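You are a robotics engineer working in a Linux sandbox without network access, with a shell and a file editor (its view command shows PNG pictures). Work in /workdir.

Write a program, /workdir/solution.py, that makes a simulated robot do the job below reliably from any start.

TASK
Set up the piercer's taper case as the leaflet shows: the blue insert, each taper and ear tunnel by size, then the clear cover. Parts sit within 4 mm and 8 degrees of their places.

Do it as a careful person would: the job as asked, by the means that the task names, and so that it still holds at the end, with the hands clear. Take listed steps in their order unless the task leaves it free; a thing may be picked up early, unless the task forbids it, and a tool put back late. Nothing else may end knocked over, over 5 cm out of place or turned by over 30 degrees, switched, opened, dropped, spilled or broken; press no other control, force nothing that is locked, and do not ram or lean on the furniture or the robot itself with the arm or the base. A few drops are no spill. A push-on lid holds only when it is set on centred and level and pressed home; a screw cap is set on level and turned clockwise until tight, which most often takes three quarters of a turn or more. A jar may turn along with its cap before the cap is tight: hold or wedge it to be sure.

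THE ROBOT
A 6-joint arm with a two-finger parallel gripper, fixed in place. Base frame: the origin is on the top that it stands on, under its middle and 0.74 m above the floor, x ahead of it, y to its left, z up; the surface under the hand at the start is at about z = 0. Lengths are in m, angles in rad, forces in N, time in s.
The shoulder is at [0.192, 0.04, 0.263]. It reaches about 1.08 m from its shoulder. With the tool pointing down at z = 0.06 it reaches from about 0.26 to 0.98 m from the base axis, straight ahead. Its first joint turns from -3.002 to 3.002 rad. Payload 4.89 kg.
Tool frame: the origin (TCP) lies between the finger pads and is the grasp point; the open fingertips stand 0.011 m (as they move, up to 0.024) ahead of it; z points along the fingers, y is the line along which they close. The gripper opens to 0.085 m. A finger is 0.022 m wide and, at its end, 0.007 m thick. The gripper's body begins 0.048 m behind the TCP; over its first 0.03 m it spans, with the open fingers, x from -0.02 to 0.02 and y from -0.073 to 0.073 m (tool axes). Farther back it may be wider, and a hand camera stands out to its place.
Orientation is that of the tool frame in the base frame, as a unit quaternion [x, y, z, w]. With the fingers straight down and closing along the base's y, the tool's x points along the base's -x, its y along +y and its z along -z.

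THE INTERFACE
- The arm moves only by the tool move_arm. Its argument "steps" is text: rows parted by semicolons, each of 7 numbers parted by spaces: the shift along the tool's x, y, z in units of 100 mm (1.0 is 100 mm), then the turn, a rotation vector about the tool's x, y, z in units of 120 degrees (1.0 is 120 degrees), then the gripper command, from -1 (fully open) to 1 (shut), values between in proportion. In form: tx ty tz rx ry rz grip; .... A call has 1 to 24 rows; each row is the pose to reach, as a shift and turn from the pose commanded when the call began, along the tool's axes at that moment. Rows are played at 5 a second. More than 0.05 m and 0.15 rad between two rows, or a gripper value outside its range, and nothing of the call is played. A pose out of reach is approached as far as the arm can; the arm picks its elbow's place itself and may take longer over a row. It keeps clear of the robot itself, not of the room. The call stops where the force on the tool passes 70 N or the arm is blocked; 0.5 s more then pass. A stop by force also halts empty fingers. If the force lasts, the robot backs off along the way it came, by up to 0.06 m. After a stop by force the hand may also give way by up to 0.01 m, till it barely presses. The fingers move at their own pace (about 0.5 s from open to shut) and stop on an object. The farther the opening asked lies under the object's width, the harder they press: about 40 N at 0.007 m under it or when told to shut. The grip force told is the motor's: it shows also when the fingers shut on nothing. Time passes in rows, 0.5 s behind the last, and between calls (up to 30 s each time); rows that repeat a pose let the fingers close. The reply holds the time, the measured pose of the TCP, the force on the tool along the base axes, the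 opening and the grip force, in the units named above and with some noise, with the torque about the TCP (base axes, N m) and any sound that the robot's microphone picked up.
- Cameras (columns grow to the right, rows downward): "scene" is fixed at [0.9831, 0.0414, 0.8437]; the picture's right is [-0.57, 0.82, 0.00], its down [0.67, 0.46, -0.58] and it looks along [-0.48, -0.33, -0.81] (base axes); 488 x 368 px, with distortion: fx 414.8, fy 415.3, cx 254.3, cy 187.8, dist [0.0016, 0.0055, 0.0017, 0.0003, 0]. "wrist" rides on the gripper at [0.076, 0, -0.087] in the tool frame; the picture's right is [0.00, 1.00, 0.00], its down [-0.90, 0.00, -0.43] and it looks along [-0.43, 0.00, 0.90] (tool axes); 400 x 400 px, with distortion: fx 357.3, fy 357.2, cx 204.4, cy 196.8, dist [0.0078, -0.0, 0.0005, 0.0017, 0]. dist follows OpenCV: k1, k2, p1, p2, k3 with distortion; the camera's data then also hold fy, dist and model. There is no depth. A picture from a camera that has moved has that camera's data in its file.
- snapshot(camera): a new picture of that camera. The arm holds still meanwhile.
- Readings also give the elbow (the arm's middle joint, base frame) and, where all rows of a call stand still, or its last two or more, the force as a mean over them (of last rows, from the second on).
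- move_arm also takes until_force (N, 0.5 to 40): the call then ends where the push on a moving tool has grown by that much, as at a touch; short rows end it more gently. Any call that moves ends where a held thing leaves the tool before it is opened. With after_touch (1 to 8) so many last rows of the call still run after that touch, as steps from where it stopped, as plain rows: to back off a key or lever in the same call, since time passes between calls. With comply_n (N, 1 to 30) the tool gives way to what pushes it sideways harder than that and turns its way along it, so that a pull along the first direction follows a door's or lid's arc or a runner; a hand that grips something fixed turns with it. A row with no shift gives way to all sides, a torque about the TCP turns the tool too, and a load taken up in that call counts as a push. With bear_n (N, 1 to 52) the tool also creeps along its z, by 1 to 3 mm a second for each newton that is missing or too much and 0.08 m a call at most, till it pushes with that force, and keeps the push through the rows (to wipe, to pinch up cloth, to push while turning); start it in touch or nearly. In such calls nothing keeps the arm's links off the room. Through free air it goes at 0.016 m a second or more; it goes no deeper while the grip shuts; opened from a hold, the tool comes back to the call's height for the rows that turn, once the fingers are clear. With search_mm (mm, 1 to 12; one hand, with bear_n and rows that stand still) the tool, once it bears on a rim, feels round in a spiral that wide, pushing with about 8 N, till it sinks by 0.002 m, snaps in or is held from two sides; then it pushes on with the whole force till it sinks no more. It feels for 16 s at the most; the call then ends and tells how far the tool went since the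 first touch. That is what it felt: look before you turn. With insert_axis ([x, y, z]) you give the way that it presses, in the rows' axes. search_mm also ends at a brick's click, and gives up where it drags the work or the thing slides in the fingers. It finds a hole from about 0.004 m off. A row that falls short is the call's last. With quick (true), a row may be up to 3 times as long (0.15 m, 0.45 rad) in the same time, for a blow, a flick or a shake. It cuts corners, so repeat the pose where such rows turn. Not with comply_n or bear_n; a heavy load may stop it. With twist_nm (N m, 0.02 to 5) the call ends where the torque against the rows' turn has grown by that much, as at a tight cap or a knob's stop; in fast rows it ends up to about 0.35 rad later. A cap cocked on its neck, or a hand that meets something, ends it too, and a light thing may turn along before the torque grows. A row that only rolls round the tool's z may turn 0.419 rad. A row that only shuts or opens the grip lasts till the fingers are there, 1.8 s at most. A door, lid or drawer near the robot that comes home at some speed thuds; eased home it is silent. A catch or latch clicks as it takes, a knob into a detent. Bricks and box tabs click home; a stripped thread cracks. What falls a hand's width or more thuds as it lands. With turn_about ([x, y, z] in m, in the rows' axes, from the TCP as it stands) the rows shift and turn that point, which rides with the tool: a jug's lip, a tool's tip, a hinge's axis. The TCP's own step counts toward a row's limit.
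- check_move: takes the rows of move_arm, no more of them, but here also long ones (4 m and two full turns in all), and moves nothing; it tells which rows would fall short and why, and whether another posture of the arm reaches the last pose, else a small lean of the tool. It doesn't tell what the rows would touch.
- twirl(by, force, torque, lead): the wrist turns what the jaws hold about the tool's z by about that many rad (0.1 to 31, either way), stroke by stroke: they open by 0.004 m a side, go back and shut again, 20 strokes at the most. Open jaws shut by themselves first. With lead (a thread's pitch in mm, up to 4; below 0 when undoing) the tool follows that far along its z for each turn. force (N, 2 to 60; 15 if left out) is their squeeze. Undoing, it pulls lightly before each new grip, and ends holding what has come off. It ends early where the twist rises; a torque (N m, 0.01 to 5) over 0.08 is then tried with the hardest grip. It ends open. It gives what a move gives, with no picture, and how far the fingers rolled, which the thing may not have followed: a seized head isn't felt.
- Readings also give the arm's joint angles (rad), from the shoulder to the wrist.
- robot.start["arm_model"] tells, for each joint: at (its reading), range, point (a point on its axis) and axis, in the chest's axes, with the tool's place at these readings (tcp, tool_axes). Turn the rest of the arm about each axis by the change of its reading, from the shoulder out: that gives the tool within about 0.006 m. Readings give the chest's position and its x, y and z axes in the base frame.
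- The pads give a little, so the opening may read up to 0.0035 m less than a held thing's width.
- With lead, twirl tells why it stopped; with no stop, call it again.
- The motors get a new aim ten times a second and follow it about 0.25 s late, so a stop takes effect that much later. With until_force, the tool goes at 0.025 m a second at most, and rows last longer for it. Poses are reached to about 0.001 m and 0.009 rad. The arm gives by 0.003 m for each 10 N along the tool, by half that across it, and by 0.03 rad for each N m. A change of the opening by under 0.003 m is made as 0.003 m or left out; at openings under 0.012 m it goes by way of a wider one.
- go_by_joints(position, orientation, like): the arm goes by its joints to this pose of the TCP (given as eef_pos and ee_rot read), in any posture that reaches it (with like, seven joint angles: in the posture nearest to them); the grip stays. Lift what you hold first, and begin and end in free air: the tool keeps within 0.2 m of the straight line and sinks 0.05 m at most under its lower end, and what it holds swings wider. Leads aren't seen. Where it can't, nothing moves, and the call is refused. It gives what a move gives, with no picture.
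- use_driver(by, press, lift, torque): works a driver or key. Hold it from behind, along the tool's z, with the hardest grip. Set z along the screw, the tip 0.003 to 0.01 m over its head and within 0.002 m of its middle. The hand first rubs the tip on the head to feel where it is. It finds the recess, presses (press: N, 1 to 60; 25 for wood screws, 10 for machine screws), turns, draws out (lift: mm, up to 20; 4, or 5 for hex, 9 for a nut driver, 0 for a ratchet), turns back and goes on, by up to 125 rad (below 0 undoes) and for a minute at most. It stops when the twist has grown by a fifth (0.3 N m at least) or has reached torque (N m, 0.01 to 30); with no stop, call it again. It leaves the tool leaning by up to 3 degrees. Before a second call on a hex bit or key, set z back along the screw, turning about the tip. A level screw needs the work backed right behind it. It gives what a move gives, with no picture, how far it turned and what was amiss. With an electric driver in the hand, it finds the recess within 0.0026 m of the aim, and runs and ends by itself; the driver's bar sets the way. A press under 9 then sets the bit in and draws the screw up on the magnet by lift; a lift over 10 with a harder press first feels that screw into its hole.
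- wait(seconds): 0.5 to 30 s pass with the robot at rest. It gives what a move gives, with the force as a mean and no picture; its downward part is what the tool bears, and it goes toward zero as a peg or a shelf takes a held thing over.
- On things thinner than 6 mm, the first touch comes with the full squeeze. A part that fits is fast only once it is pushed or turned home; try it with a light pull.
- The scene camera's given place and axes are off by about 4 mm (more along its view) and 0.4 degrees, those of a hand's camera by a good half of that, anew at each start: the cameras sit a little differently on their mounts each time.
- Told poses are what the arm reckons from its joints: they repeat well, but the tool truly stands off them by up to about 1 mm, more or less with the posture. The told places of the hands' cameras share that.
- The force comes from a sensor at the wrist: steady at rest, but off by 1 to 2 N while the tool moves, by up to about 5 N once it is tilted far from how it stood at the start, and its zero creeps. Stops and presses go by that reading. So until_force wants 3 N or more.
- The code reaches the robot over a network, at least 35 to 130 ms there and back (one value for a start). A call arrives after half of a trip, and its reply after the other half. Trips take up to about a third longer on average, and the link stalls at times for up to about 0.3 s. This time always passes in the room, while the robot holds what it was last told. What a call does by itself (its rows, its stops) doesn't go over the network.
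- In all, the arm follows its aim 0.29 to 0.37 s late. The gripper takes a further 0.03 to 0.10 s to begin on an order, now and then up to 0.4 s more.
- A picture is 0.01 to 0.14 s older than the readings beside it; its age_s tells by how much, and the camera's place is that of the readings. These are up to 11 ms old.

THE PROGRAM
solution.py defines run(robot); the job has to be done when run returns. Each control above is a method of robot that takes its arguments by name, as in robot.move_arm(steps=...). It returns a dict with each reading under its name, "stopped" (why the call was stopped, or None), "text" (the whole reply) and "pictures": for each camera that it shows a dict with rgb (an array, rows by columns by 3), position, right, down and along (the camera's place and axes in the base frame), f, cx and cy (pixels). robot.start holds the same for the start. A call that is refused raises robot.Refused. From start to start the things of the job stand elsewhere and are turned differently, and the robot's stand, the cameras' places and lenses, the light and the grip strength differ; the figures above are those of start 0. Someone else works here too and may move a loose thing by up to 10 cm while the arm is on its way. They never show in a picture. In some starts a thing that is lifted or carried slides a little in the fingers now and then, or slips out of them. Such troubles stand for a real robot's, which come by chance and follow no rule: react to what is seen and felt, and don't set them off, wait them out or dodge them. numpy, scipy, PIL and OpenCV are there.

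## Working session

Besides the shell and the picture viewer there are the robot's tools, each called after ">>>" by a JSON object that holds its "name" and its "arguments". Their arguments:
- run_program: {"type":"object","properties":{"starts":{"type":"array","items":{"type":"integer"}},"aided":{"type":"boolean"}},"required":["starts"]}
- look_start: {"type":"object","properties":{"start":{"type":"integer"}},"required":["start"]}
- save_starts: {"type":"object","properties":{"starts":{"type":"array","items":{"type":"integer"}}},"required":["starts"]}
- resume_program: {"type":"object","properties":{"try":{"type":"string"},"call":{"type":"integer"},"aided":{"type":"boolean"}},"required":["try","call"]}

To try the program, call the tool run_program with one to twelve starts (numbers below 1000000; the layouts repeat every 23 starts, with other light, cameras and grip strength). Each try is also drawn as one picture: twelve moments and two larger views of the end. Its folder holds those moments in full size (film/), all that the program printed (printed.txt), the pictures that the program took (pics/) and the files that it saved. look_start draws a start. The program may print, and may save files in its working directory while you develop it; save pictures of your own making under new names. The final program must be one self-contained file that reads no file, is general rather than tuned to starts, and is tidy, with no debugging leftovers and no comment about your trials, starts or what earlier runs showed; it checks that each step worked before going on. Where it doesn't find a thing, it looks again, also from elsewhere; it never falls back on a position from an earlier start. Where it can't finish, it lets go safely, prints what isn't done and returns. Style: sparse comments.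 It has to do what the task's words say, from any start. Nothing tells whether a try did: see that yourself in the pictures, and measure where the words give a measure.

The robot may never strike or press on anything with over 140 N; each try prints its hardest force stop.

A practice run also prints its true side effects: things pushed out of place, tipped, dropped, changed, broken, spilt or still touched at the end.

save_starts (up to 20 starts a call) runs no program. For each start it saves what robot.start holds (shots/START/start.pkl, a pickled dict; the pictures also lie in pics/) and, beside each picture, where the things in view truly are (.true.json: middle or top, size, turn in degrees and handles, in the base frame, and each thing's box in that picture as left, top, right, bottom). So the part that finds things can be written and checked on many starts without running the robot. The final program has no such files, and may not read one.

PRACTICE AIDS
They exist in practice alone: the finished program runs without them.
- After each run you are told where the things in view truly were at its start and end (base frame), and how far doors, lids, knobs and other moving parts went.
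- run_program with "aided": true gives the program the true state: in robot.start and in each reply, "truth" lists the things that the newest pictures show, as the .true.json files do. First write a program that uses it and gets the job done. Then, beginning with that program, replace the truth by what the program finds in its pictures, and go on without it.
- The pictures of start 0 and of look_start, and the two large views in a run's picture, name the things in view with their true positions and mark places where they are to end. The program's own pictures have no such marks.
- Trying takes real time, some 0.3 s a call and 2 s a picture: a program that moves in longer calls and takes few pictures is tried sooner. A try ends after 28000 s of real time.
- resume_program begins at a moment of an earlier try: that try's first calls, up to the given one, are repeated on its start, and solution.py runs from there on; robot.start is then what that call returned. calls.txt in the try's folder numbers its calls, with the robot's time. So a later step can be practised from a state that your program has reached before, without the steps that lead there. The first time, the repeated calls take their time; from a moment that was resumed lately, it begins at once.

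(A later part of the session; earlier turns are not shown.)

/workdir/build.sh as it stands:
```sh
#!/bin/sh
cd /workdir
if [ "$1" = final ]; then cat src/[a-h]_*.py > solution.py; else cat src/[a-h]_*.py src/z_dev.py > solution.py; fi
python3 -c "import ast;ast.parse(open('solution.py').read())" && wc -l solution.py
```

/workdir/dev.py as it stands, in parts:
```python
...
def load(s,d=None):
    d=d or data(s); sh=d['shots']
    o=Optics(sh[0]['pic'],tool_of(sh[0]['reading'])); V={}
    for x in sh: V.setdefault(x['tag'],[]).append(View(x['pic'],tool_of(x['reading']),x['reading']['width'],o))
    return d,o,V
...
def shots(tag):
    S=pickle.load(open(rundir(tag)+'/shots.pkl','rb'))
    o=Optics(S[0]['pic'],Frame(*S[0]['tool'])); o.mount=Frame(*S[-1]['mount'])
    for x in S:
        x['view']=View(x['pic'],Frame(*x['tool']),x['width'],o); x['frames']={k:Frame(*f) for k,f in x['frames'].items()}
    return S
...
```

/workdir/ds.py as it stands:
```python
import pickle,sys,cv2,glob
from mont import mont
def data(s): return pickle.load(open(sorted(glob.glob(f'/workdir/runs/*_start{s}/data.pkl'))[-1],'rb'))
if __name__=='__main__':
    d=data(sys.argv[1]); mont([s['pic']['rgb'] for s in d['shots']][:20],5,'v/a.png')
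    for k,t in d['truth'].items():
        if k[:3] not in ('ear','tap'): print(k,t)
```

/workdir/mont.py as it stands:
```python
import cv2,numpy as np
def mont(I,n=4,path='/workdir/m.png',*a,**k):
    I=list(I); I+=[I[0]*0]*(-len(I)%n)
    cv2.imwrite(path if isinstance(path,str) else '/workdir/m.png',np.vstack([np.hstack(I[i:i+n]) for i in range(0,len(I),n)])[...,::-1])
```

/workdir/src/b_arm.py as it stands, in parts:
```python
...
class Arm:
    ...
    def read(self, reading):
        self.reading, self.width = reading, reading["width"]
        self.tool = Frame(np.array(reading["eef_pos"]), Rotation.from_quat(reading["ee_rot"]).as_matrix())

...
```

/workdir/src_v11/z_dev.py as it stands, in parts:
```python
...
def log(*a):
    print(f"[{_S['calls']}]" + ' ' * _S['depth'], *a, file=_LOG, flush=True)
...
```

```bash
cd /workdir && sed -n 300,600p src/h_job.py; cat src/z_dev.py dev.py
```

```text
            self.locate(thing)

    def plan_grasp(self, part):
        """The thing's width between the jaws, their opening, and the pose."""
        shape = part.shape

        def wrist_cost(pose):
            if shape.round:
                return 0.05 * abs(unwound(pose).yaw - self.arm.pose.yaw)
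            return 0.3 * abs(winding(setting(shape, pose.frame.inv() @ part.frame, part.goal, pose.yaw)))

        for margin, least, shallow in LEEWAYS:
            ways = list(grips(shape, part.frame, shallow))
            first = part.attempts % len(ways) if self.shunned else 0
            for width, options in ways[first:] + ways[:first]:
                options = [(cost + wrist_cost(pose), pose) for cost, pose in options]
                grasp = self.choose(self.room(width + margin, but=part), options, least, 0.008)
                if grasp:
                    return width, width + margin, grasp
        raise Trouble(f"there is no room for the fingers at the {part.name}")

    def pick(self, part):
        shape, before = part.shape, part.frame
        width, opening, grasp = self.plan_grasp(part)
        above = grasp.shifted((part.hull[:, 2].max() - grasp.p[2] + 0.045) * UP)
        self.travel(grasp, opening)
        self.arm.approach(above)
        views = [self.look()]
        seen = self.track(part, views, 3 * MM, LEVEL * (1.5, 1.5, 0, 0, 0, 0 if shape.round else 0.5))
        if not (seen or shape.round and part.missed(before)) or displaced(shape, part.frame, self.bare(views, part)):
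            part.misses.append(before.p)
            raise Trouble(f"the {part.name} is no longer where it was")
        grasp = grasp.shifted(part.frame(shape.middle * UP) - before(shape.middle * UP))
        grasp = grasp._replace(yaw=grasp.yaw + (0 if shape.round else rotvec(part.frame.R @ before.R.T)[2]))
        self.arm.approach(grasp._replace(p=np.r_[grasp.p[:2], above.p[2] - 0.015]))
        self.arm.approach(grasp, (5 if shape.round else 2.5) * MM)
        self.arm.grip()
        self.load, part.pressed = part, False
        self.held = self.grip = gripped(shape, self.arm.tool.inv() @ part.frame)
        if not (0.4 * width if isinstance(shape, Taper) else width - 4.5 * MM) < self.arm.width < width + 2.5 * MM:
            part.misses.append(part.frame.p)
            self.release()
            raise Trouble(f"the {part.name} was not gripped")

    @property
    def gripping(self):
        return self.load is not None and self.arm.width > 4 * MM

    def release(self):
        """Opens the fingers and rises; a load that has slipped out is taken to be under them."""
        part, frame = self.load, self.arm.tool @ self.held
        part.frame = frame if self.gripping else standing(frame.p, 0, heading(frame.R[:, 0]))
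        self.load = self.held = None
        self.arm.set_opening(max(self.arm.width, 0.008) + 0.006)
        self.lift()

    def check_hold(self, view):
        """Corrects how a block sits in the fingers. Of a small part one view tells that it slid, but not where to."""
        shape, tool = self.load.shape, self.arm.tool
        frame = tool @ self.grip
        if shape.round:
            across_view = unit(np.cross(frame(shape.middle * UP) - view.camera.p, tool.R[:, 1]))
            shifts = np.outer(np.r_[-8:8.1:0.4], across_view)
        else:
            shifts = grid(np.r_[-8:9], [0], np.r_[-6:11]) @ tool.R.T
        same, *others = (slide(shape, frame.moved(shift * MM), [view]) for shift in [np.zeros(3), *shifts])
        slid = best_of(others)
        fit = slid if slid.quality > max(same.quality + 0.1, 0.2) else same
        if not shape.round:
            self.held = tool.inv() @ fit.frame
        elif np.linalg.norm(fit.frame.p - frame.p) > 2.5 * MM:
            raise Trouble(f"the {self.load.name} slid in the fingers")

    def sight(self, part, reach, spread):
        """Looks at the load and its seat together; tells whether the seat is still about there."""
        view = self.look()
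        self.check_hold(view)
        if part is not self.cover:
            view = view.without([self.arm.tool(self.held(part.shape.hull))])
        seen = self.track(self.case, [view], reach, spread)
        if seen and part.guide is self.insert:
            self.track(self.insert, [view], 0, spread)
        return seen

    def seat(self, yaw, height=0.0):
        return setting(self.load.shape, self.held, self.load.goal, yaw).shifted(height * UP)

    def bring(self, part):
        """Carries a part to above its seat, and gives the yaw to set it in with."""
        shape = part.shape
        for _ in range(3):
            liked = heading(part.goal.R[:, 0]) + (np.pi / 2 if isinstance(shape, Tunnel) else np.pi)
            poses = [self.seat(liked + turn) for turn in np.arange(0, 2 * np.pi, np.pi / 36 if shape.round else np.pi)]
            options = [(abs(wrap(pose.yaw - liked) if shape.round else winding(pose)), pose) for pose in poses]
            pose = self.choose(self.room(shape.width + 0.006), options, -2 * MM, 0.008)
            if pose is None:
                raise Trouble(f"there is no room for the fingers at the place of the {part.name}")
            self.travel(pose)
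            if self.sight(part, 8 * MM, 2 * LEVEL):
                return pose.yaw
            self.locate(self.case)
        raise Trouble("the case keeps moving")

    def tuck(self, seat):
        """Dips a block in by one corner, slides that corner home and levels the block. One with play is slid
        so much farther, which may take the case along; gives the seat that it is then over."""
        shape, block = self.load.shape, seat.frame @ self.held
        corner = block(shape.high * [1, 1, 0])
        for outward, height, across, along in TUCK:
            turn = rot(block.R @ [-across / shape.size[1], along / shape.size[0], 0])
            shift = block.R @ [outward + np.sign(outward) * shape.play, outward, shape.depth + height]
            self.arm.glide(Frame(corner + shift + turn @ (seat.p - corner), turn @ seat.frame.R), until_force=10)
        return seat.shifted(shape.play * block.R[:, 0])

    def lower(self, seat):
        """Sets the load in; tells whether it went home."""
        shape = self.load.shape
        self.arm.feel(seat.shifted((shape.depth + 0.005) * UP), 6, 0.004)
        if not shape.round:
            seat = self.tuck(seat)
        if self.arm.feel(seat, 4) > 0.6 * shape.depth + 0.5 * MM:
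            return False
        return shape.round or self.press_home(seat)

    def press_home(self, seat):
        part = self.load
        part.pressed = self.arm.press(seat, part.shape.push) < 0.25 * part.shape.depth
        return part.pressed

    def place(self, part):
        yaw = self.bring(part)
        for nudge in NUDGES:
            self.arm.approach(self.seat(yaw, part.shape.carry))
            if not self.sight(part, 2 * MM, LEVEL * (1, 1, 0, 0, 0, 0.3)):
                raise Trouble("the case is no longer where it was")
            if self.lower(self.seat(yaw).shifted(spin(yaw)[:, :2] @ nudge)):
                self.release()
                return
        raise Trouble(f"the {part.name} does not go in")

    def tamp(self, part):
        """Pushes a block home with shut fingers, since a grip may hold it cocked in its seat."""
        self.arm.set_opening(0.0)
        pose = self.arm.pose
        pose = pose.shifted((part.goal(part.shape.high)[2] - self.room(0.0).height(pose)) * UP)
        self.arm.feel(pose, 4)
        self.arm.press(pose, 30)

    def set_down(self):
        """Empties the hand; a load is put on a free spot."""
        if self.gripping:
            shape = self.load.shape
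            if self.arm.slipped:
                self.held = self.grip.moved(-0.05 * self.arm.tool.R[2])
            room = self.room(shape.width + 0.012, held=self.grip)
            gaps = room.tree.query(np.c_[self.spots, np.zeros(len(self.spots))])[0]
            costs = 20 * np.maximum(0, shape.hull[:, 0].max() + 0.07 - gaps)
            costs += np.linalg.norm(self.spots - self.arm.tool.p[:2], axis=1)
            costs += 3 * np.abs(np.hypot(*self.spots.T) - 0.6)
            spots = [(costs[i], self.spots[i]) for i in np.argsort(costs)[:40:3]]
            pose = self.choose(room, set_downs(shape, self.grip, spots), 0.0, 0.02)
            if pose is None:
                raise Trouble(f"there is no room to put the {self.load.name} down")
            self.travel(pose)
            self.arm.feel(pose.shifted(-2 * MM * UP), 4)
        if self.load:
            self.release()

    def seated(self, part, views):
        """Tells whether the views show a part in its place."""
        self.track(part.guide, views, 3 * MM, 2 * LEVEL)
        views = facing(self.bare(views, part), part.shape, part.goal)
        if part.shape.round:
            fit = refine(part.shape, part.goal, views, (1, 1, 0.5, 3, 3, 3), reaches=(3, 2, 1.5))
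        else:
            fit = self.settle(part, part.goal, views, 3 * MM)
        part.placed = fit.quality > part.shape.dim and part.at_home(fit.frame)
        if part.placed:
            part.frame = fit.frame
        if part.placed and part is self.insert:
            self.case.shape = LinedCase()
        return part.placed

    def confirm(self, part):
        return self.seated(part, self.inspect(part, part.goal))

    def already_in(self, part):
        return part.at_home(part.frame) and (part.shape.round or part.pressed) and self.confirm(part)

    def install(self, part):
        """One attempt; a part that does not stand upright is only stood up by it."""
        if self.already_in(part):
            return
        self.locate(part)
        if self.already_in(part):
            return
        if part is not self.cover:
            self.verify(self.cover)
        self.pick(part)
        if tilt(part.frame) > 0.2:
            self.set_down()
            return
        if part.shape.round or not part.at_home(part.frame):
            self.place(part)
        else:
            self.press_home(self.arm.pose)
            self.release()
        if part is self.insert:
            self.tamp(part)
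        if not self.confirm(part):
            raise Trouble(f"the {part.name} does not stay in its place")

    def review(self):
        """Looks the filled case over; tells whether all parts are in their places."""
        self.locate(self.case)
        yaw = heading(self.case.frame.R[:, 1])
        views = [view for x in (-0.07, 0, 0.07)
                 for view in self.look_from(viewpoints(self.case.frame([x, 0, 0]), 0.24, 0.4, yaw))]
        return all([self.seated(part, views) or self.confirm(part) for part in self.parts[1:-1]])

    def work(self):
        self.take_stock()
        while not self.cover.placed:
            wanting = next(step for step in self.steps if not all(part.placed for part in step))
            part = min(wanting, key=lambda part: (part.placed, part.attempts // 4))
            if part.attempts >= ATTEMPTS:
                raise Trouble(f"the {part.name} could not be put in")
            part.attempts += 1
            self.chosen = []
            try:
                self.set_down()
                if part is not self.cover or self.review():
                    self.install(part)
                self.shunned = []
            except Trouble as trouble:
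                print(f"Trying again, as {trouble}.")
                part.attempts += 4 * isinstance(trouble, Lost)
                self.shunned += self.chosen

    def withdraw(self):
        """Leaves the hand empty and clear of everything."""
        try:
            self.set_down()
        except Trouble:
            if self.gripping:
                self.arm.feel(self.arm.pose.shifted(-self.arm.tool.p[2] * UP), 4)
            if self.load:
                self.release()
        self.arm.move(self.arm.pose.raised(0.2))


def run(robot):
    job = Job(robot)
    for stage in (job.work, job.withdraw):
        try:
            stage()
        except Exception as trouble:
            print(f"Stopped: {trouble}.")
    wanting = [part.name for part in job.parts if not part.placed]
    print("Not in place: " + ", ".join(wanting) if wanting else "The case is set up.")


# ======== dev logging
import pickle as _pk, time as _time, functools as _ft, traceback as _tb
_LOG = open('log.txt', 'w')
np.set_printoptions(precision=1, suppress=True, linewidth=200)
_S = dict(calls=0, truth={}, job=None, depth=0, shots=[])
def log(*a):
    print(f"[{_S['calls']}]" + ' ' * _S['depth'], *a, file=_LOG, flush=True)
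def _key(t):
    n = t['name']; w = round(t['size'][0] * 1000)
    return {'taper': f'{w-2} mm taper', 'ear tunnel': f'{w-4} mm ear tunnel', 'taper case': 'case', 'taper insert': 'insert', 'case cover': 'cover', 'drip board': 'board', 'drying rack': 'rack'}.get(n, n)
def _note(r):
    for t in r.get('truth', []) or []:
        k = _key(t); old = _S['truth'].get(k)
        if old and any(w in k for w in ('taper','tunnel','case','cover','rack','board','insert','leaflet')) and np.linalg.norm(np.subtract(old['centre'], t['centre'])) > 0.0025 and not (_S['job'] and _S['job'].load and _S['job'].load.name == k):
            log('TRUTH', k, 'moved', old['centre'], '->', t['centre'], 'tilt', t['tilt'])
        _S['truth'][k] = t
class _Robot:
    def __init__(s, r): s.r = r; s.start = r.start; s.Refused = r.Refused; _note(r.start)
    def __getattr__(s, n):
        def f(**k):
            _S['calls'] += 1; r = getattr(s.r, n)(**k); _note(r); _S['forces'] = _S.get('forces', [])[-3:] + [r.get('contact_force')]
            if n == 'snapshot':
                j = _S['job']
                _S['shots'].append(dict(call=_S['calls'], pic=r['pictures'][k['camera']], tool=tuple(j.arm.tool), width=j.arm.width, mount=tuple(j.optics.mount), truth=dict(_S['truth']), stack=[x.name for x in _tb.extract_stack()][-8:-1],
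                    grip=j.load and tuple(j.grip), placed=[t.name for t in j.things if t.placed], opening=j.arm.opening, spots=j.spots, load=j.load and j.load.name, held=j.load and tuple(j.held), frames={t.name: tuple(t.frame) for t in j.things if t.frame is not None}))
            elif n == 'check_move':
                if 'fall short' in r['text']: log('CHECK', r['text'][:200])
            elif r.get('stopped') and 'as much as was asked' in r['stopped']: pass
            elif r.get('stopped') or 'out of reach' in r['text'] or not r['text'].startswith('time'):
                log('STOP', r.get('stopped'), '|', [l for l in r['text'].split('\n') if 'reach' in l], 'F', r.get('contact_force'), 'T', r.get('wrist_torque'))
            if 'sound' in r['text'] or 'heard' in r['text']: log('SOUND', [l for l in r['text'].split('\n') if 'sound' in l or 'heard' in l])
            return r
        return f
def _fr(thing, f):
    if f is None: return 'None'
    sh = thing.shape; top = sh.length if sh.round else sh.hull[:, 2].max(); c = f(top / 2 * UP)
    s = f"({c[0]*1e3:.1f},{c[1]*1e3:.1f},{c[2]*1e3:.1f}) " + (f"tilt {np.degrees(tilt(f)):.0f}" if sh.round else f"yaw {np.degrees(heading(f.R[:,0])):.1f} tilt {np.degrees(tilt(f)):.1f}")
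    t = _S['truth'].get(thing.name)
    if t: s += f" err {(c - t['centre'])*1e3} true " + (f"tilt {t['tilt']}" if sh.round else f"yaw {t['yaw']} tilt {t['tilt']}")
    return s
def _po(p): return f"({p.p[0]*1e3:.1f},{p.p[1]*1e3:.1f},{p.p[2]*1e3:.1f}) yaw {np.degrees(p.yaw):.0f} lean {np.degrees(p.lean):.0f}"
def _wrap(cls, name, after=None, enter=False):
    if not hasattr(cls, name): return
    old = getattr(cls, name)
    def new(self, *a, **k):
        if enter: log(name, *[x.name for x in a if isinstance(x, Thing)], f"t={_S['job'].arm.reading['time']} cpu={_time.process_time():.0f}"); _S['depth'] += 1
        try: r = old(self, *a, **k)
        except Trouble as e:
            if not getattr(e, 'told', 0): e.told = 1; log('TROUBLE in', name, ':', e, f"w {_S['job'].arm.width*1e3:.1f} at", _S['job'].arm.tool.p * 1e3)
            raise
        finally:
            if enter: _S['depth'] -= 1
        if after: after(self, r, *a, **k)
        return r
    setattr(cls, name, new)
for _n in ('install', 'take_stock', 'review', 'pick', 'place', 'survey'): _wrap(Job, _n, None, True)
_wrap(Job, 'set_down')
_wrap(Job, 'way_to', lambda j, r, *a: (j.load or not r) and log('way', r and (len(r), f'level {j.room(j.arm.width, held=j.held).height(r[-1])*1e3:.0f}')))
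_wrap(Job, 'locate', lambda j, r, t, *a: log('located', t.name, _fr(t, t.frame)))
_wrap(Job, 'settle', lambda j, r, t, *a: t.guide and log(' settle', t.name, f'q {r.quality:.2f}', _fr(t, r.frame)))
_wrap(Job, 'calibrate', lambda j, r, s: log('calibrated', r, j.optics.mount.p * 1e3, _fr(j.case, j.case.frame)))
_wrap(Job, 'tuck', lambda j, r, s: log('tucked', j.arm.reading['contact_force'], j.arm.reading['wrist_torque']))
_wrap(Job, 'release', lambda j, r: log('released'))
_wrap(Job, 'seated', lambda j, r, t, *a: log('seated', t.name, r, f"q {_S['fit'].quality:.2f}", _fr(t, t.frame), 'off', (t.goal.inv() @ t.frame).p * 1e3))
_wrap(Job, 'choose', lambda j, r, room, o, least, ample: least < 0.01 and (log('chose', _po(r), f'gap {room.hand_gap(r)*1e3:.1f}') if r else log('chose nothing')))
_wrap(Arm, 'press', lambda a, r, p, f: log('press', f, f'{r*1e3:.1f}', _S['forces'][-2:]))
_wrap(Arm, 'feel', lambda a, r, pose, f, *x, **k: (f < 5 or r > .0015) and log('feel', f, 'off', (a.tool.p - pose.p) * 1e3, 'mrad', rotvec(pose.frame.R.T @ a.tool.R) * 1e3, 'F', a.reading['contact_force'], 'T', a.reading['wrist_torque']))
_wrap(Arm, 'set_opening', lambda a, r, o: log(f'opening {o*1e3:.1f} -> {a.width*1e3:.1f}', a.reading['grasp_force']))
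_refine = refine
def refine(*a, **k):
    _S['fit'] = _refine(*a, **k); return _S['fit']
def _held(j): return f"{j.held.p*1e3} lean {np.degrees(upright_lean(j.load.shape, j.held)):.1f}"
_wrap(Job, 'track', lambda j, r, t, *a: log('track', t.name, r, f"q {_S['fit'].quality:.2f}", _fr(t, t.frame)))
_wrap(Job, 'check_hold', lambda j, r, *a: log('hold', f"slid {(j.held.p - j.grip.p)[2]*1e3:.1f}", _held(j), f'w {j.arm.width*1e3:.1f}', _fr(j.load, j.arm.tool @ j.held)))
_search = Job.search
def _s(self, thing, *a, **k):
    for fit in _search(self, thing, *a, **k):
        log('search', thing.name, f'q {fit.quality:.2f}', _fr(thing, fit.frame), f'cpu={_time.process_time():.0f}'); yield fit
Job.search = _s
_work = Job.work
def _w(self):
    try: _work(self)
    except Exception: log('Error', _tb.format_exc()); raise
Job.work = _w
_init = Job.__init__
def _i(self, robot): _S['job'] = self; _init(self, robot)
Job.__init__ = _i
_run = run
def run(robot):
    try: (_resumed if '_resumed' in globals() else _run)(_Robot(robot))
    except BaseException:
        log(_tb.format_exc()); raise
    finally:
        log('end', _S['job'].arm.reading['time'], f'cpu={_time.process_time():.0f}'); _pk.dump(_S['shots'], open('shots.pkl', 'wb'))
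import pickle,glob,sys,time,numpy as np,cv2
from mont import mont
from ds import data
import os
for f in ('a_head','b_arm','c_view','d_shape','e_fit','f_find','g_plan','h_job'):
    if os.path.exists(f'/workdir/src/{f}.py'): exec(compile(open(f'/workdir/src/{f}.py').read(),f'/workdir/src/{f}.py','exec'))
np.set_printoptions(precision=2,suppress=True,linewidth=200)
S=(46,47,50,51,55,58,61,62,64,66)
def tool_of(r): return Frame(np.array(r['eef_pos']),Rotation.from_quat(r['ee_rot']).as_matrix())
def load(s,d=None):
    d=d or data(s); sh=d['shots']
    o=Optics(sh[0]['pic'],tool_of(sh[0]['reading'])); V={}
    for x in sh: V.setdefault(x['tag'],[]).append(View(x['pic'],tool_of(x['reading']),x['reading']['width'],o))
    return d,o,V
def gray(a,lo,hi): return cv2.cvtColor(np.clip((a-lo)/(hi-lo)*255,0,255).astype(np.uint8),cv2.COLOR_GRAY2RGB)
def level(x,y,z,yaw): return Frame(np.array([x,y,z],float),spin(yaw))
def tframe(t,shape):
    c=np.array(t['centre']); yaw=np.radians(t['yaw'])
    if not shape.round: return level(c[0],c[1],max(0,c[2]-t['size'][2]/2) if c[2]-t['size'][2]/2>.002 else 0,yaw)
    R=spin(yaw)@rot([0,np.radians(t['tilt']),0]); return Frame(c-R[:,2]*shape.length/2,R)
def overlay(view,items,centre=None,half=None,out=400):
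    if centre is None: c=np.array([199.5,199.5]); half=200
    else: c=view.project(centre)
    k=out/(2*half); M=np.array([[k,0,out/2-k*c[0]],[0,k,out/2-k*c[1]]])
    im=cv2.warpAffine(view.rgb,M,(out,out),flags=cv2.INTER_CUBIC)
    for shape,frame in items:
        tr=Trace(shape,frame,view)
        for p,kd,sh in zip(tr.pixels,tr.kinds,tr.shown):
            q=M@np.r_[p,1]
            if sh: cv2.circle(im,tuple(int(v*16) for v in q),18,[(255,255,0),(0,255,0),(255,0,0),(0,255,255),(255,0,255)][kd],-1,cv2.LINE_AA,4)
    return im
def ortho(view,frame,z,w,h,res):
    u=(np.arange(int(w/res))+.5)*res-w/2; v=h/2-(np.arange(int(h/res))+.5)*res
    U,Vv=np.meshgrid(u,v); uv=view.project(frame(np.stack([U,Vv,0*U+z],-1)))
    return cv2.remap(view.rgb/(view.optics.cast*view.level).astype(np.float32),uv.astype(np.float32),None,cv2.INTER_CUBIC),view.shows(uv)
def calibrated(s,fresh=False):
    d,o,V=load(s); C=Case(); f=tframe(d['truth']['taper case'],C); v=V['taper case']
    if os.path.exists(f'cache/{s}.pkl') and not fresh:
        m,f,q=pickle.load(open(f'cache/{s}.pkl','rb')); o.mount=Frame(*m); f=Frame(*f)
    else:
        f,q=calibrate(C,f,v); pickle.dump((tuple(o.mount),tuple(f),q),open(f'cache/{s}.pkl','wb'))
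    return d,o,V,f,q
def rundir(tag): return sorted(glob.glob(f'/workdir/runs/*{tag}'))[-1]
def shots(tag):
    S=pickle.load(open(rundir(tag)+'/shots.pkl','rb'))
    o=Optics(S[0]['pic'],Frame(*S[0]['tool'])); o.mount=Frame(*S[-1]['mount'])
    for x in S:
        x['view']=View(x['pic'],Frame(*x['tool']),x['width'],o); x['frames']={k:Frame(*f) for k,f in x['frames'].items()}
    return S
class _R: pass
def job_at(S,k=-1):
    r=_R(); r.start=pickle.load(open('/workdir/shots/0/start.pkl','rb')); j=Job(r); j.optics=S[0]['view'].optics
    for t in j.things: t.frame=S[k]['frames'].get(t.name)
    return j
def key(t):
    n = t['name']; w = round(t['size'][0] * 1000)
    return {'taper': f'{w-2} mm taper', 'ear tunnel': f'{w-4} mm ear tunnel', 'taper case': 'case', 'taper insert': 'insert', 'case cover': 'cover', 'drip board': 'board', 'drying rack': 'rack'}.get(n, n)
```

```bash
cd /workdir && ./build.sh && ls runs | tail -30 && cat x_drop.py inj.py rep.py && d=$(ls -d runs/*048_start215*) && ls $d && cat $d/printed.txt
```

```text
1741 solution.py
045_start192
045_start193
045_start194
045_start195
045_start196
045_start197
046_start186
046_start189
046_start190
046_start198
046_start199
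046_start200
046_start201
046_start202
046_start203
046_start204
046_start205
046_start206
047_start207
047_start208
047_start209
047_start210
047_start211
047_start212
048_start213
048_start214
048_start215
048_start216
048_start217
048_start218

# ======== dev: let each taper go once on its way
_D = dict(rng=None, done=set(), at={})
_play = Arm.play
def _drop_play(self, frames, **options):
    j = _S['job']; t = j.load
    if t is not None and isinstance(t.shape, Taper) and t.name not in _D['done'] and 'bring' in [x.name for x in _tb.extract_stack()]:
        if _D['rng'] is None: _D['rng'] = np.random.default_rng(int(abs(j.case.frame.p[0]) * 1e7))
        far = np.linalg.norm((self.tool.p - t.goal.p)[:2]); moving = np.linalg.norm((frames[min(1, len(frames) - 1)].p - self.tool.p)[:2]) > 0.005
        at = _D['at'].setdefault(t.name, far * _D['rng'].uniform(0.15, 1.1))
        if moving and far < max(at, 0.1):
            _D['done'].add(t.name); log('INJECT', t.name, f'far {far*1e3:.0f}', self.tool.p * 1e3)
            hold, self.hold, self.opening = self.hold, 0.0, self.width + 0.004
            _play(self, frames[:3])
            self.hold, self.opening = hold, 0.0
            return _play(self, [self.tool] * 3)
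    return _play(self, frames, **options)
Arm.play = _drop_play
_install = Job.install
def _short(self, part):
    if part in self.tunnels: raise KeyError('tapers done')
    return _install(self, part)
Job.install = _short
ATTEMPTS = 8
import sys,glob,re
for d in sorted(glob.glob(f'/workdir/runs/{sys.argv[1]}_*')):
    out=[];w=None
    for l in open(d+'/log.txt'):
        if 'INJECT' in l: out.append(re.search(r'INJECT (\d+)',l).group(1)+'@'+re.search(r'far (\d+)',l).group(1)+':'); w=1
        elif w and 'TROUBLE' in l: out[-1]+=' T('+re.search(r': (.*?) w ',l).group(1)[-7:]+' '+re.search(r' w (\S+)',l).group(1)+')'
        elif w and re.search('located .*taper',l): out[-1]+=' '+l.split()[-1]
        elif w and re.search('seated .*taper True',l): w=0
    print(d[-3:],*out,sep='\n   ')
# usage: rep.py NNN : trouble lines of a batch
import sys,glob,re
for d in sorted(glob.glob(f'/workdir/runs/{sys.argv[1]}_*')):
    L=open(d+'/log.txt').read().split('\n'); cur=''; out=[]
    for l in L:
        m=re.search(r'install (.*) t=',l)
        if m: cur=m.group(1)
        if re.search(r'TROUBLE|way None|Error|STOP (?!.*left the tool)',l): out.append(f'   {cur}: '+re.sub(r' +',' ',l)[:150])
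    print(d.split('/')[-1],[l for l in L if '] end' in l],[re.search(r'press \S+ (\S+)',l).group(1) for l in L if ' press ' in l]); print('\n'.join(out[:int(sys.argv[2]) if len(sys.argv)>2 else 8]))
calls.txt
film
film.png
log.txt
pics
printed.txt
shots.pkl
solution.py
Trying again, as the load slipped.
Trying again, as the load slipped.
Trying again, as the load slipped.
Trying again, as the load slipped.
Trying again, as the load slipped.
Trying again, as the load slipped.
Trying again, as the load slipped.
Trying again, as the load slipped.
Trying again, as the load slipped.
Trying again, as the load slipped.
Trying again, as the 20 mm taper was not found.
Trying again, as the 20 mm taper was not found.
Stopped: the 20 mm taper could not be put in.
Not in place: 20 mm taper, 10 mm ear tunnel, 12 mm ear tunnel, 14 mm ear tunnel, 16 mm ear tunnel, 18 mm ear tunnel, 20 mm ear tunnel, cover
```

```bash
cd /workdir && python3 inj.py 048; grep -n -E "INJECT|TROUBLE|TRUTH|located .*taper|STOP" runs/048_start215/log.txt | cut -c1-220 | tail -70
```

```text
213
   10@74: T(slipped 0.0) 80 0
   12@92: T(slipped 0.0) 0
   14@96: T(slipped 0.0) 0
   16@334: T(slipped 12.0) 0
   18@134: T(slipped 0.0) 0
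   20@192: T(slipped 13.1) 0
214
   10@195: T(slipped 0.0) 0
   12@203: T(slipped 0.0) 74 0
   14@354: T(slipped 5.1) 0
   16@295: T(slipped 10.9) 0
   18@238: T(slipped 12.8) 0
   20@138: T(slipped 13.4) 0
215
   10@225: T(slipped 6.4) 0
   12@233: T(slipped 0.0) 90 0
   14@356: T(slipped 0.0) 0
   16@197: T(slipped 0.0) 0
   18@96: T(slipped 0.0) 99 0
   20@88: T(slipped 0.0) T(t found 85.2) 0
216
   10@311: T(slipped 7.3) 0
   12@85: T(slipped 8.4) 0
   14@126: T(slipped 9.1) 0
   16@72: T(slipped 0.0) 74 0
   18@245: T(slipped 13.3) 0
   20@99: T(slipped 13.3) 0
217
   10@76: T(slipped 0.0) 90 0
   12@238: T(slipped 8.7) 0
   14@85: T(slipped 8.7) 0
   16@254: T(slipped 12.0) 0
   18@141: T(slipped 0.0) 0
   20@81: T(slipped 13.2) 0
218
   10@103: T(slipped 0.0) 90 90 90 0
   12@158: T(slipped 0.0) 0
   14@119: T(slipped 8.0) 0
   16@202: T(slipped 0.0) 90 0
   18@91: T(slipped 11.6) 0
   20@101: T(slipped 13.6) 0
31:[58]  located 20 mm taper (813.0,-135.3,41.6) tilt 0 err [ 0.  -0.3 -0.4] true tilt 0
62:[118]  located 10 mm taper (962.7,-177.8,40.6) tilt 0 err [ 0.7 -0.8 -0.4] true tilt 0
71:[128]   TROUBLE in place : the load slipped w 7.5 at [ 936.5 -178.2   78.4]
74:[137] STOP stopped in row 5: the held thing left the tool; the commanded pose is now the measured one | [] F [0.4, 0.6, -0.1] T [-0.12, 0.08, -0.01]
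75:[137] TROUBLE in set_down : the load slipped w 0.0 at [ 886.3 -167.8  128.8]
82:[158]  located 10 mm taper (897.1,-150.8,40.6) tilt 0 err [ 0.1 -0.8 -0.4] true tilt 0
91:[169]   INJECT 10 mm taper far 225 [ 847.3 -168.    76. ]
92:[171]   TROUBLE in place : the load slipped w 6.4 at [ 828.6 -175.    79.3]
108:[279]  located 10 mm taper (562.4,-319.8,34.6) tilt 0 err [ 0.4  0.2 -0.4] true tilt 0
130:[313]  located 12 mm taper (897.5,-225.1,42.0) tilt 0 err [ 0.5 -0.1  0. ] true tilt 0
139:[323]   INJECT 12 mm taper far 233 [ 870.7 -224.9   76.6]
140:[325]   TROUBLE in place : the load slipped w 0.0 at [ 850.5 -222.2   76.6]
147:[345]  located 12 mm taper (823.6,-220.1,6.9) tilt 89 err [-0.4 -0.1 -0.1] true tilt 90
160:[368]  located 12 mm taper (800.1,-299.6,36.0) tilt 0 err [0.1 0.4 0.1] true tilt 0
182:[407]  located 14 mm taper (1007.4,-244.8,43.4) tilt 0 err [ 0.4 -0.8 -0.6] true tilt 0
191:[418]   INJECT 14 mm taper far 356 [ 986.7 -262.7  103.4]
192:[420]   TROUBLE in place : the load slipped w 0.0 at [ 974.2 -274.9  103.7]
199:[440]  located 14 mm taper (989.7,-262.3,43.4) tilt 0 err [ 0.7 -0.3 -0.6] true tilt 0
221:[489]  located 16 mm taper (1017.4,-187.8,44.8) tilt 0 err [ 0.4 -0.8 -0.2] true tilt 0
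230:[499]   STOP stopped in row 5: the held thing left the tool; the commanded pose is now the measured one | [] F [-0.4, 0.8, 0.1] T [-0.1, -0.08, -0.06]
231:[499]   TROUBLE in place : the load slipped w 0.0 at [ 995.8 -187.7  103.3]
238:[521]  located 16 mm taper (926.3,-203.5,14.5) tilt 90 err [ 0.3 -0.5 -0.5] true tilt 90
246:[530]  STOP stopped in row 5: the held thing left the tool; the commanded pose is now the measured one | [] F [-1.6, 0.2, -0.1] T [-0.05, -0.23, -0.09]
247:[530]  TROUBLE in set_down : the load slipped w 0.0 at [ 927.  -203.9   62.6]
254:[550]  located 16 mm taper (926.6,-203.5,14.1) tilt 93 err [ 0.6 -0.5 -0.9] true tilt 90
267:[586]  located 16 mm taper (561.0,-320.5,38.8) tilt 0 err [-0.  -0.5 -0.2] true tilt 0
276:[596]   INJECT 16 mm taper far 197 [ 560.7 -320.9   76. ]
277:[598]   TROUBLE in place : the load slipped w 0.0 at [ 551.9 -305.1   75. ]
282:[606]  located 18 mm taper (952.5,-235.5,46.2) tilt 0 err [-0.5 -0.5 -0.8] true tilt 0
291:[624]   INJECT 18 mm taper far 96 [ 729.7 -155.7   78.2]
292:[626]   TROUBLE in place : the load slipped w 0.0 at [ 710.5 -142.8   77.5]
299:[646]  located 18 mm taper (835.3,-274.2,8.3) tilt 99 err [ 0.3 -0.2  0.3] true tilt 99
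312:[680]  located 18 mm taper (560.4,-40.1,40.2) tilt 0 err [ 0.4 -0.1 -0.8] true tilt 0
334:[714]  located 20 mm taper (813.4,-135.3,41.6) tilt 0 err [ 0.4 -0.3 -0.4] true tilt 0
343:[727]   INJECT 20 mm taper far 88 [ 731.4 -102.1   76.2]
344:[729]   TROUBLE in place : the load slipped w 0.0 at [709.3 -93.7  77.2]
357:[822]  TROUBLE in locate : the 20 mm taper was not found w 85.2 at [749.   79.4 323.5]
362:[840]  located 16 mm taper (558.0,-320.0,38.8) tilt 0 err [ 0.  -0.  -0.2] true tilt 0
392:[968]  TROUBLE in locate : the 20 mm taper was not found w 85.2 at [749.   80.2 323. ]
```

```bash
cd /workdir && sed -n 340,395p runs/048_start215/log.txt | cut -c1-200; cat > t56.py <<'E'
from dev import *
S=shots('048_start215')
sel=[x for x in S if 729<x['call']<830]
print([x['call'] for x in sel])
ims=[x['pic']['rgb'] for x in sel[:8]]
cv2.imwrite('m.png',cv2.cvtColor(np.vstack([np.hstack(ims[:4]),np.hstack(ims[4:8])]),cv2.COLOR_RGB2BGR))
E
python3 t56.py; cat t55.py
```

```text
[722]  place 20 mm taper t=1364.2 cpu=88
[722]   chose (650.1,-69.5,45.3) yaw -95 lean -0 gap 17.1
[722]   way (12, 'level 35')
[727]   INJECT 20 mm taper far 88 [ 731.4 -102.1   76.2]
[729]   TROUBLE in place : the load slipped w 0.0 at [709.3 -93.7  77.2]
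[730] opening 14.0 -> 14.0 0.1
[731] released
[731] install 20 mm taper t=1377.5 cpu=89
[737]   settle 20 mm taper q 0.09 (712.1,-89.8,45.7) tilt 0 err [33.1 -2.8 21.7] true tilt 76
[743]  search 20 mm taper q 0.19 (997.6,-181.5,47.6) tilt 0 err [318.6 -94.5  23.6] true tilt 76 cpu=92
[749]   settle 20 mm taper q 0.02 (995.4,-174.8,47.6) tilt 0 err [316.4 -87.8  23.6] true tilt 76
[749]  survey t=1413.9 cpu=92
[779]  search 20 mm taper q 0.19 (253.0,194.2,9.6) tilt 90 err [-426.   281.2  -14.4] true tilt 76 cpu=99
[785]   settle 20 mm taper q -1.00 None
[785]  search 20 mm taper q 0.19 (979.9,172.9,9.5) tilt 95 err [300.9 259.9 -14.5] true tilt 76 cpu=100
[791]   settle 20 mm taper q 0.07 (982.0,172.2,9.1) tilt 90 err [303.  259.2 -14.9] true tilt 76
[791]  survey t=1488.6 cpu=100
[822]  TROUBLE in locate : the 20 mm taper was not found w 85.2 at [749.   79.4 323.5]
[822] install 16 mm taper t=1532.1 cpu=110
[828]   settle 16 mm taper q -1.00 None
[834]  search 16 mm taper q 0.69 (558.1,-320.1,38.8) tilt 0 err [ 0.1 -0.1 -0.2] true tilt 0 cpu=111
[840]   settle 16 mm taper q 0.56 (558.0,-320.0,38.8) tilt 0 err [ 0.  -0.  -0.2] true tilt 0
[840]  located 16 mm taper (558.0,-320.0,38.8) tilt 0 err [ 0.  -0.  -0.2] true tilt 0
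[842]  track cover True q 0.55 (439.0,-393.8,58.0) yaw 157.4 tilt 0.0 err [-0.  -0.8  0. ] true yaw 157.0 tilt 0
[842]  pick 16 mm taper t=1576.7 cpu=111
[842]   chose (558.0,-320.0,41.4) yaw -105 lean 0 gap 31.1
[845]   track 16 mm taper True q 0.32 (558.4,-319.3,38.8) tilt 0 err [ 0.4  0.7 -0.2] true tilt 0
[848]   opening 0.0 -> 17.5 35.0
[848]  place 16 mm taper t=1588.3 cpu=111
[848]   chose (643.8,-141.4,45.5) yaw -95 lean -0 gap 15.0
[848]   way (18, 'level 35')
[865]   hold slid 0.0 [-0.7  0.  41.5] lean -0.2 w 17.5 (643.8,-142.2,74.2) tilt 0 err [ 0.8  0.8 -0.8] true tilt 0
[865]   track case True q 0.73 (664.0,-156.4,7.0) yaw 85.0 tilt 0.0 err [ 1.  -0.4  0. ] true yaw 85.0 tilt 0
[865]   track insert True q 0.59 (642.3,-155.2,11.5) yaw 85.0 tilt 0.0 err [ 0.3 -0.2 -0.5] true yaw 85.0 tilt 0
[867]   hold slid 0.0 [-0.7  0.  41.5] lean -0.2 w 17.5 (643.7,-141.9,78.2) tilt 0 err [ 0.7  1.1 -0.8] true tilt 0
[867]   track case True q 0.74 (664.0,-156.3,7.0) yaw 85.0 tilt 0.0 err [ 1.  -0.3  0. ] true yaw 85.0 tilt 0
[867]   track insert True q 0.60 (642.3,-155.0,11.5) yaw 85.0 tilt 0.0 err [ 0.3 -0.  -0.5] true yaw 85.0 tilt 0
[869]   feel 4 off [0.2 0.2 0.6] mrad [ 4.3 -2.4 -4.1] F [-0.3, 1.2, -0.3] T [-0.08, -0.1, -0.01]
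[870]   opening 23.5 -> 23.1 0.0
[871]   released
[877]  track insert True q 0.63 (642.6,-155.1,11.5) yaw 85.0 tilt 0.0 err [ 0.6 -0.1 -0.5] true yaw 85.0 tilt 0
[877]  seated 16 mm taper True q 0.17 (644.2,-142.3,42.7) tilt 0 err [ 1.2  0.7 -0.3] true tilt 0 off [-0.2 -0.6 -0.1]
[877] install 20 mm taper t=1635.4 cpu=113
[883]   settle 20 mm taper q 0.15 (712.2,-88.4,45.7) tilt 0 err [33.2 -1.4 21.7] true tilt 76
[889]  search 20 mm taper q 0.21 (997.1,-181.4,47.6) tilt 0 err [318.1 -94.4  23.6] true tilt 76 cpu=117
[895]   settle 20 mm taper q 0.02 (995.6,-174.4,47.6) tilt 0 err [316.6 -87.4  23.6] true tilt 76
[895]  survey t=1671.2 cpu=117
[925]  search 20 mm taper q 0.28 (253.2,236.2,9.6) tilt 89 err [-425.8  323.2  -14.4] true tilt 76 cpu=125
[931]   settle 20 mm taper q -1.00 None
[931]  search 20 mm taper q 0.24 (724.6,-92.3,9.9) tilt 88 err [ 45.6  -5.3 -14.1] true tilt 76 cpu=126
[938]   settle 20 mm taper q 0.06 (719.3,-84.2,9.6) tilt 97 err [ 40.3   2.8 -14.4] true tilt 76
[938]  survey t=1752.2 cpu=126
[968]  TROUBLE in locate : the 20 mm taper was not found w 85.2 at [749.   80.2 323. ]
[968] Error Traceback (most recent call last):
  File "solution.py", line 1729, in _w
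    try: _work(self)
[733, 735, 737, 739, 741, 743, 745, 747, 749, 751, 753, 755, 757, 759, 761, 763, 765, 767, 769, 771, 773, 775, 777, 779, 781, 783, 785, 787, 789, 791, 794, 796, 798, 800, 802, 804, 806, 808, 810, 812, 814, 816, 818, 820, 822, 824, 826, 828]
from dev import *
ims=[]
for tag,name,lo,hi in (('047_start207','20 mm taper',546,636),('047_start208','18 mm taper',510,630),('047_start208','20 mm taper',690,804),('047_start211','14 mm taper',307,444)):
    S=[x for x in shots(tag) if lo<=x['call']<=hi and name in x['truth']]
    c=np.array(S[-1]['truth'][name]['centre']); print(tag,name,S[-1]['truth'][name])
    good=[x for x in S if x['view'].shows(x['view'].project(c[None]))[0]]
    good.sort(key=lambda x:np.linalg.norm(x['view'].camera.p-c))
    ims.append(np.hstack([overlay(x['view'],[],c,100,300) for x in (good[0],good[1],good[2],good[len(good)//2])]))
cv2.imwrite('m.png',cv2.cvtColor(np.vstack(ims),cv2.COLOR_RGB2BGR))
```

View /workdir/m.png

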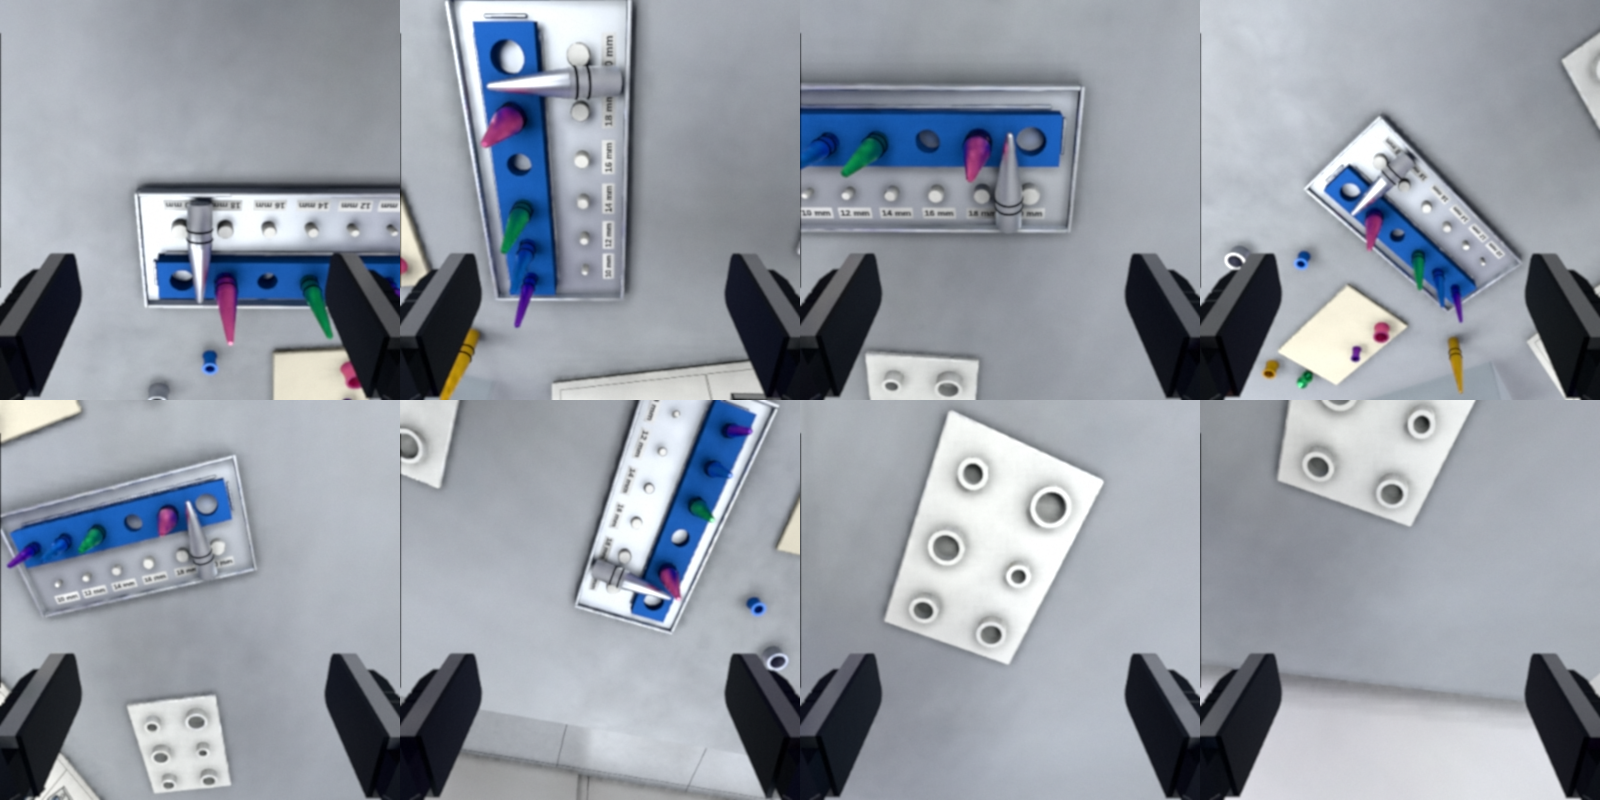

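```bash
cd /workdir && cat > t57.py <<'E'
# collect close-view triples of taper locates whose first fit was not plain
from dev import *
import re
out=[]
for d in sorted(glob.glob('runs/04[3-8]_*'))+sorted(glob.glob('runs/03[5-9]_*'))+sorted(glob.glob('runs/04[01]_*')):
    if not os.path.exists(d+'/shots.pkl'): continue
    L=open(d+'/log.txt').read().split('\n')
    ev=[]
    for l in L:
        m=re.match(r'\[(\d+)\]\s+settle (\d+ mm (?:taper|ear tunnel)) q (\S+)',l)
        if m: ev.append((int(m.group(1)),m.group(2),float(m.group(3)),l))
    if not ev: continue
    try: S=pickle.load(open(d+'/shots.pkl','rb'))
    except Exception as e: print(d,e); continue
    if not S or not S[-1]['truth']: continue
    for call,name,q,l in ev:
        tri=[x for x in S if call-8<=x['call']<=call and 'inspect' in x['stack']][-3:]
        if len(tri)<2 or name not in tri[-1]['truth']: continue
        t=tri[-1]['truth'][name]
        plain=0.36 if 'taper' in name else 0.48
        odd=min(abs(t['tilt']),abs(t['tilt']-90),abs(t['tilt']-180))>4
        if q<plain or odd:
            out.append(dict(run=d,call=call,name=name,q=q,truth=t,shots=tri,first=S[0],mount=S[-1]['mount'],line=l,casts=[x['pic'] for x in S[:0]]))
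    print(d,len(out),flush=True)
pickle.dump(out,open('odd.pkl','wb'))
E
python3 t57.py | tail -5; ls -la odd.pkl
```

```text
runs/041_start178 322
runs/041_start179 325
runs/041_start180 325
runs/041_start181 328
runs/041_start182 328
-rw-r--r-- 1 agent agent 506197830 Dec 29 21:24 odd.pkl
```

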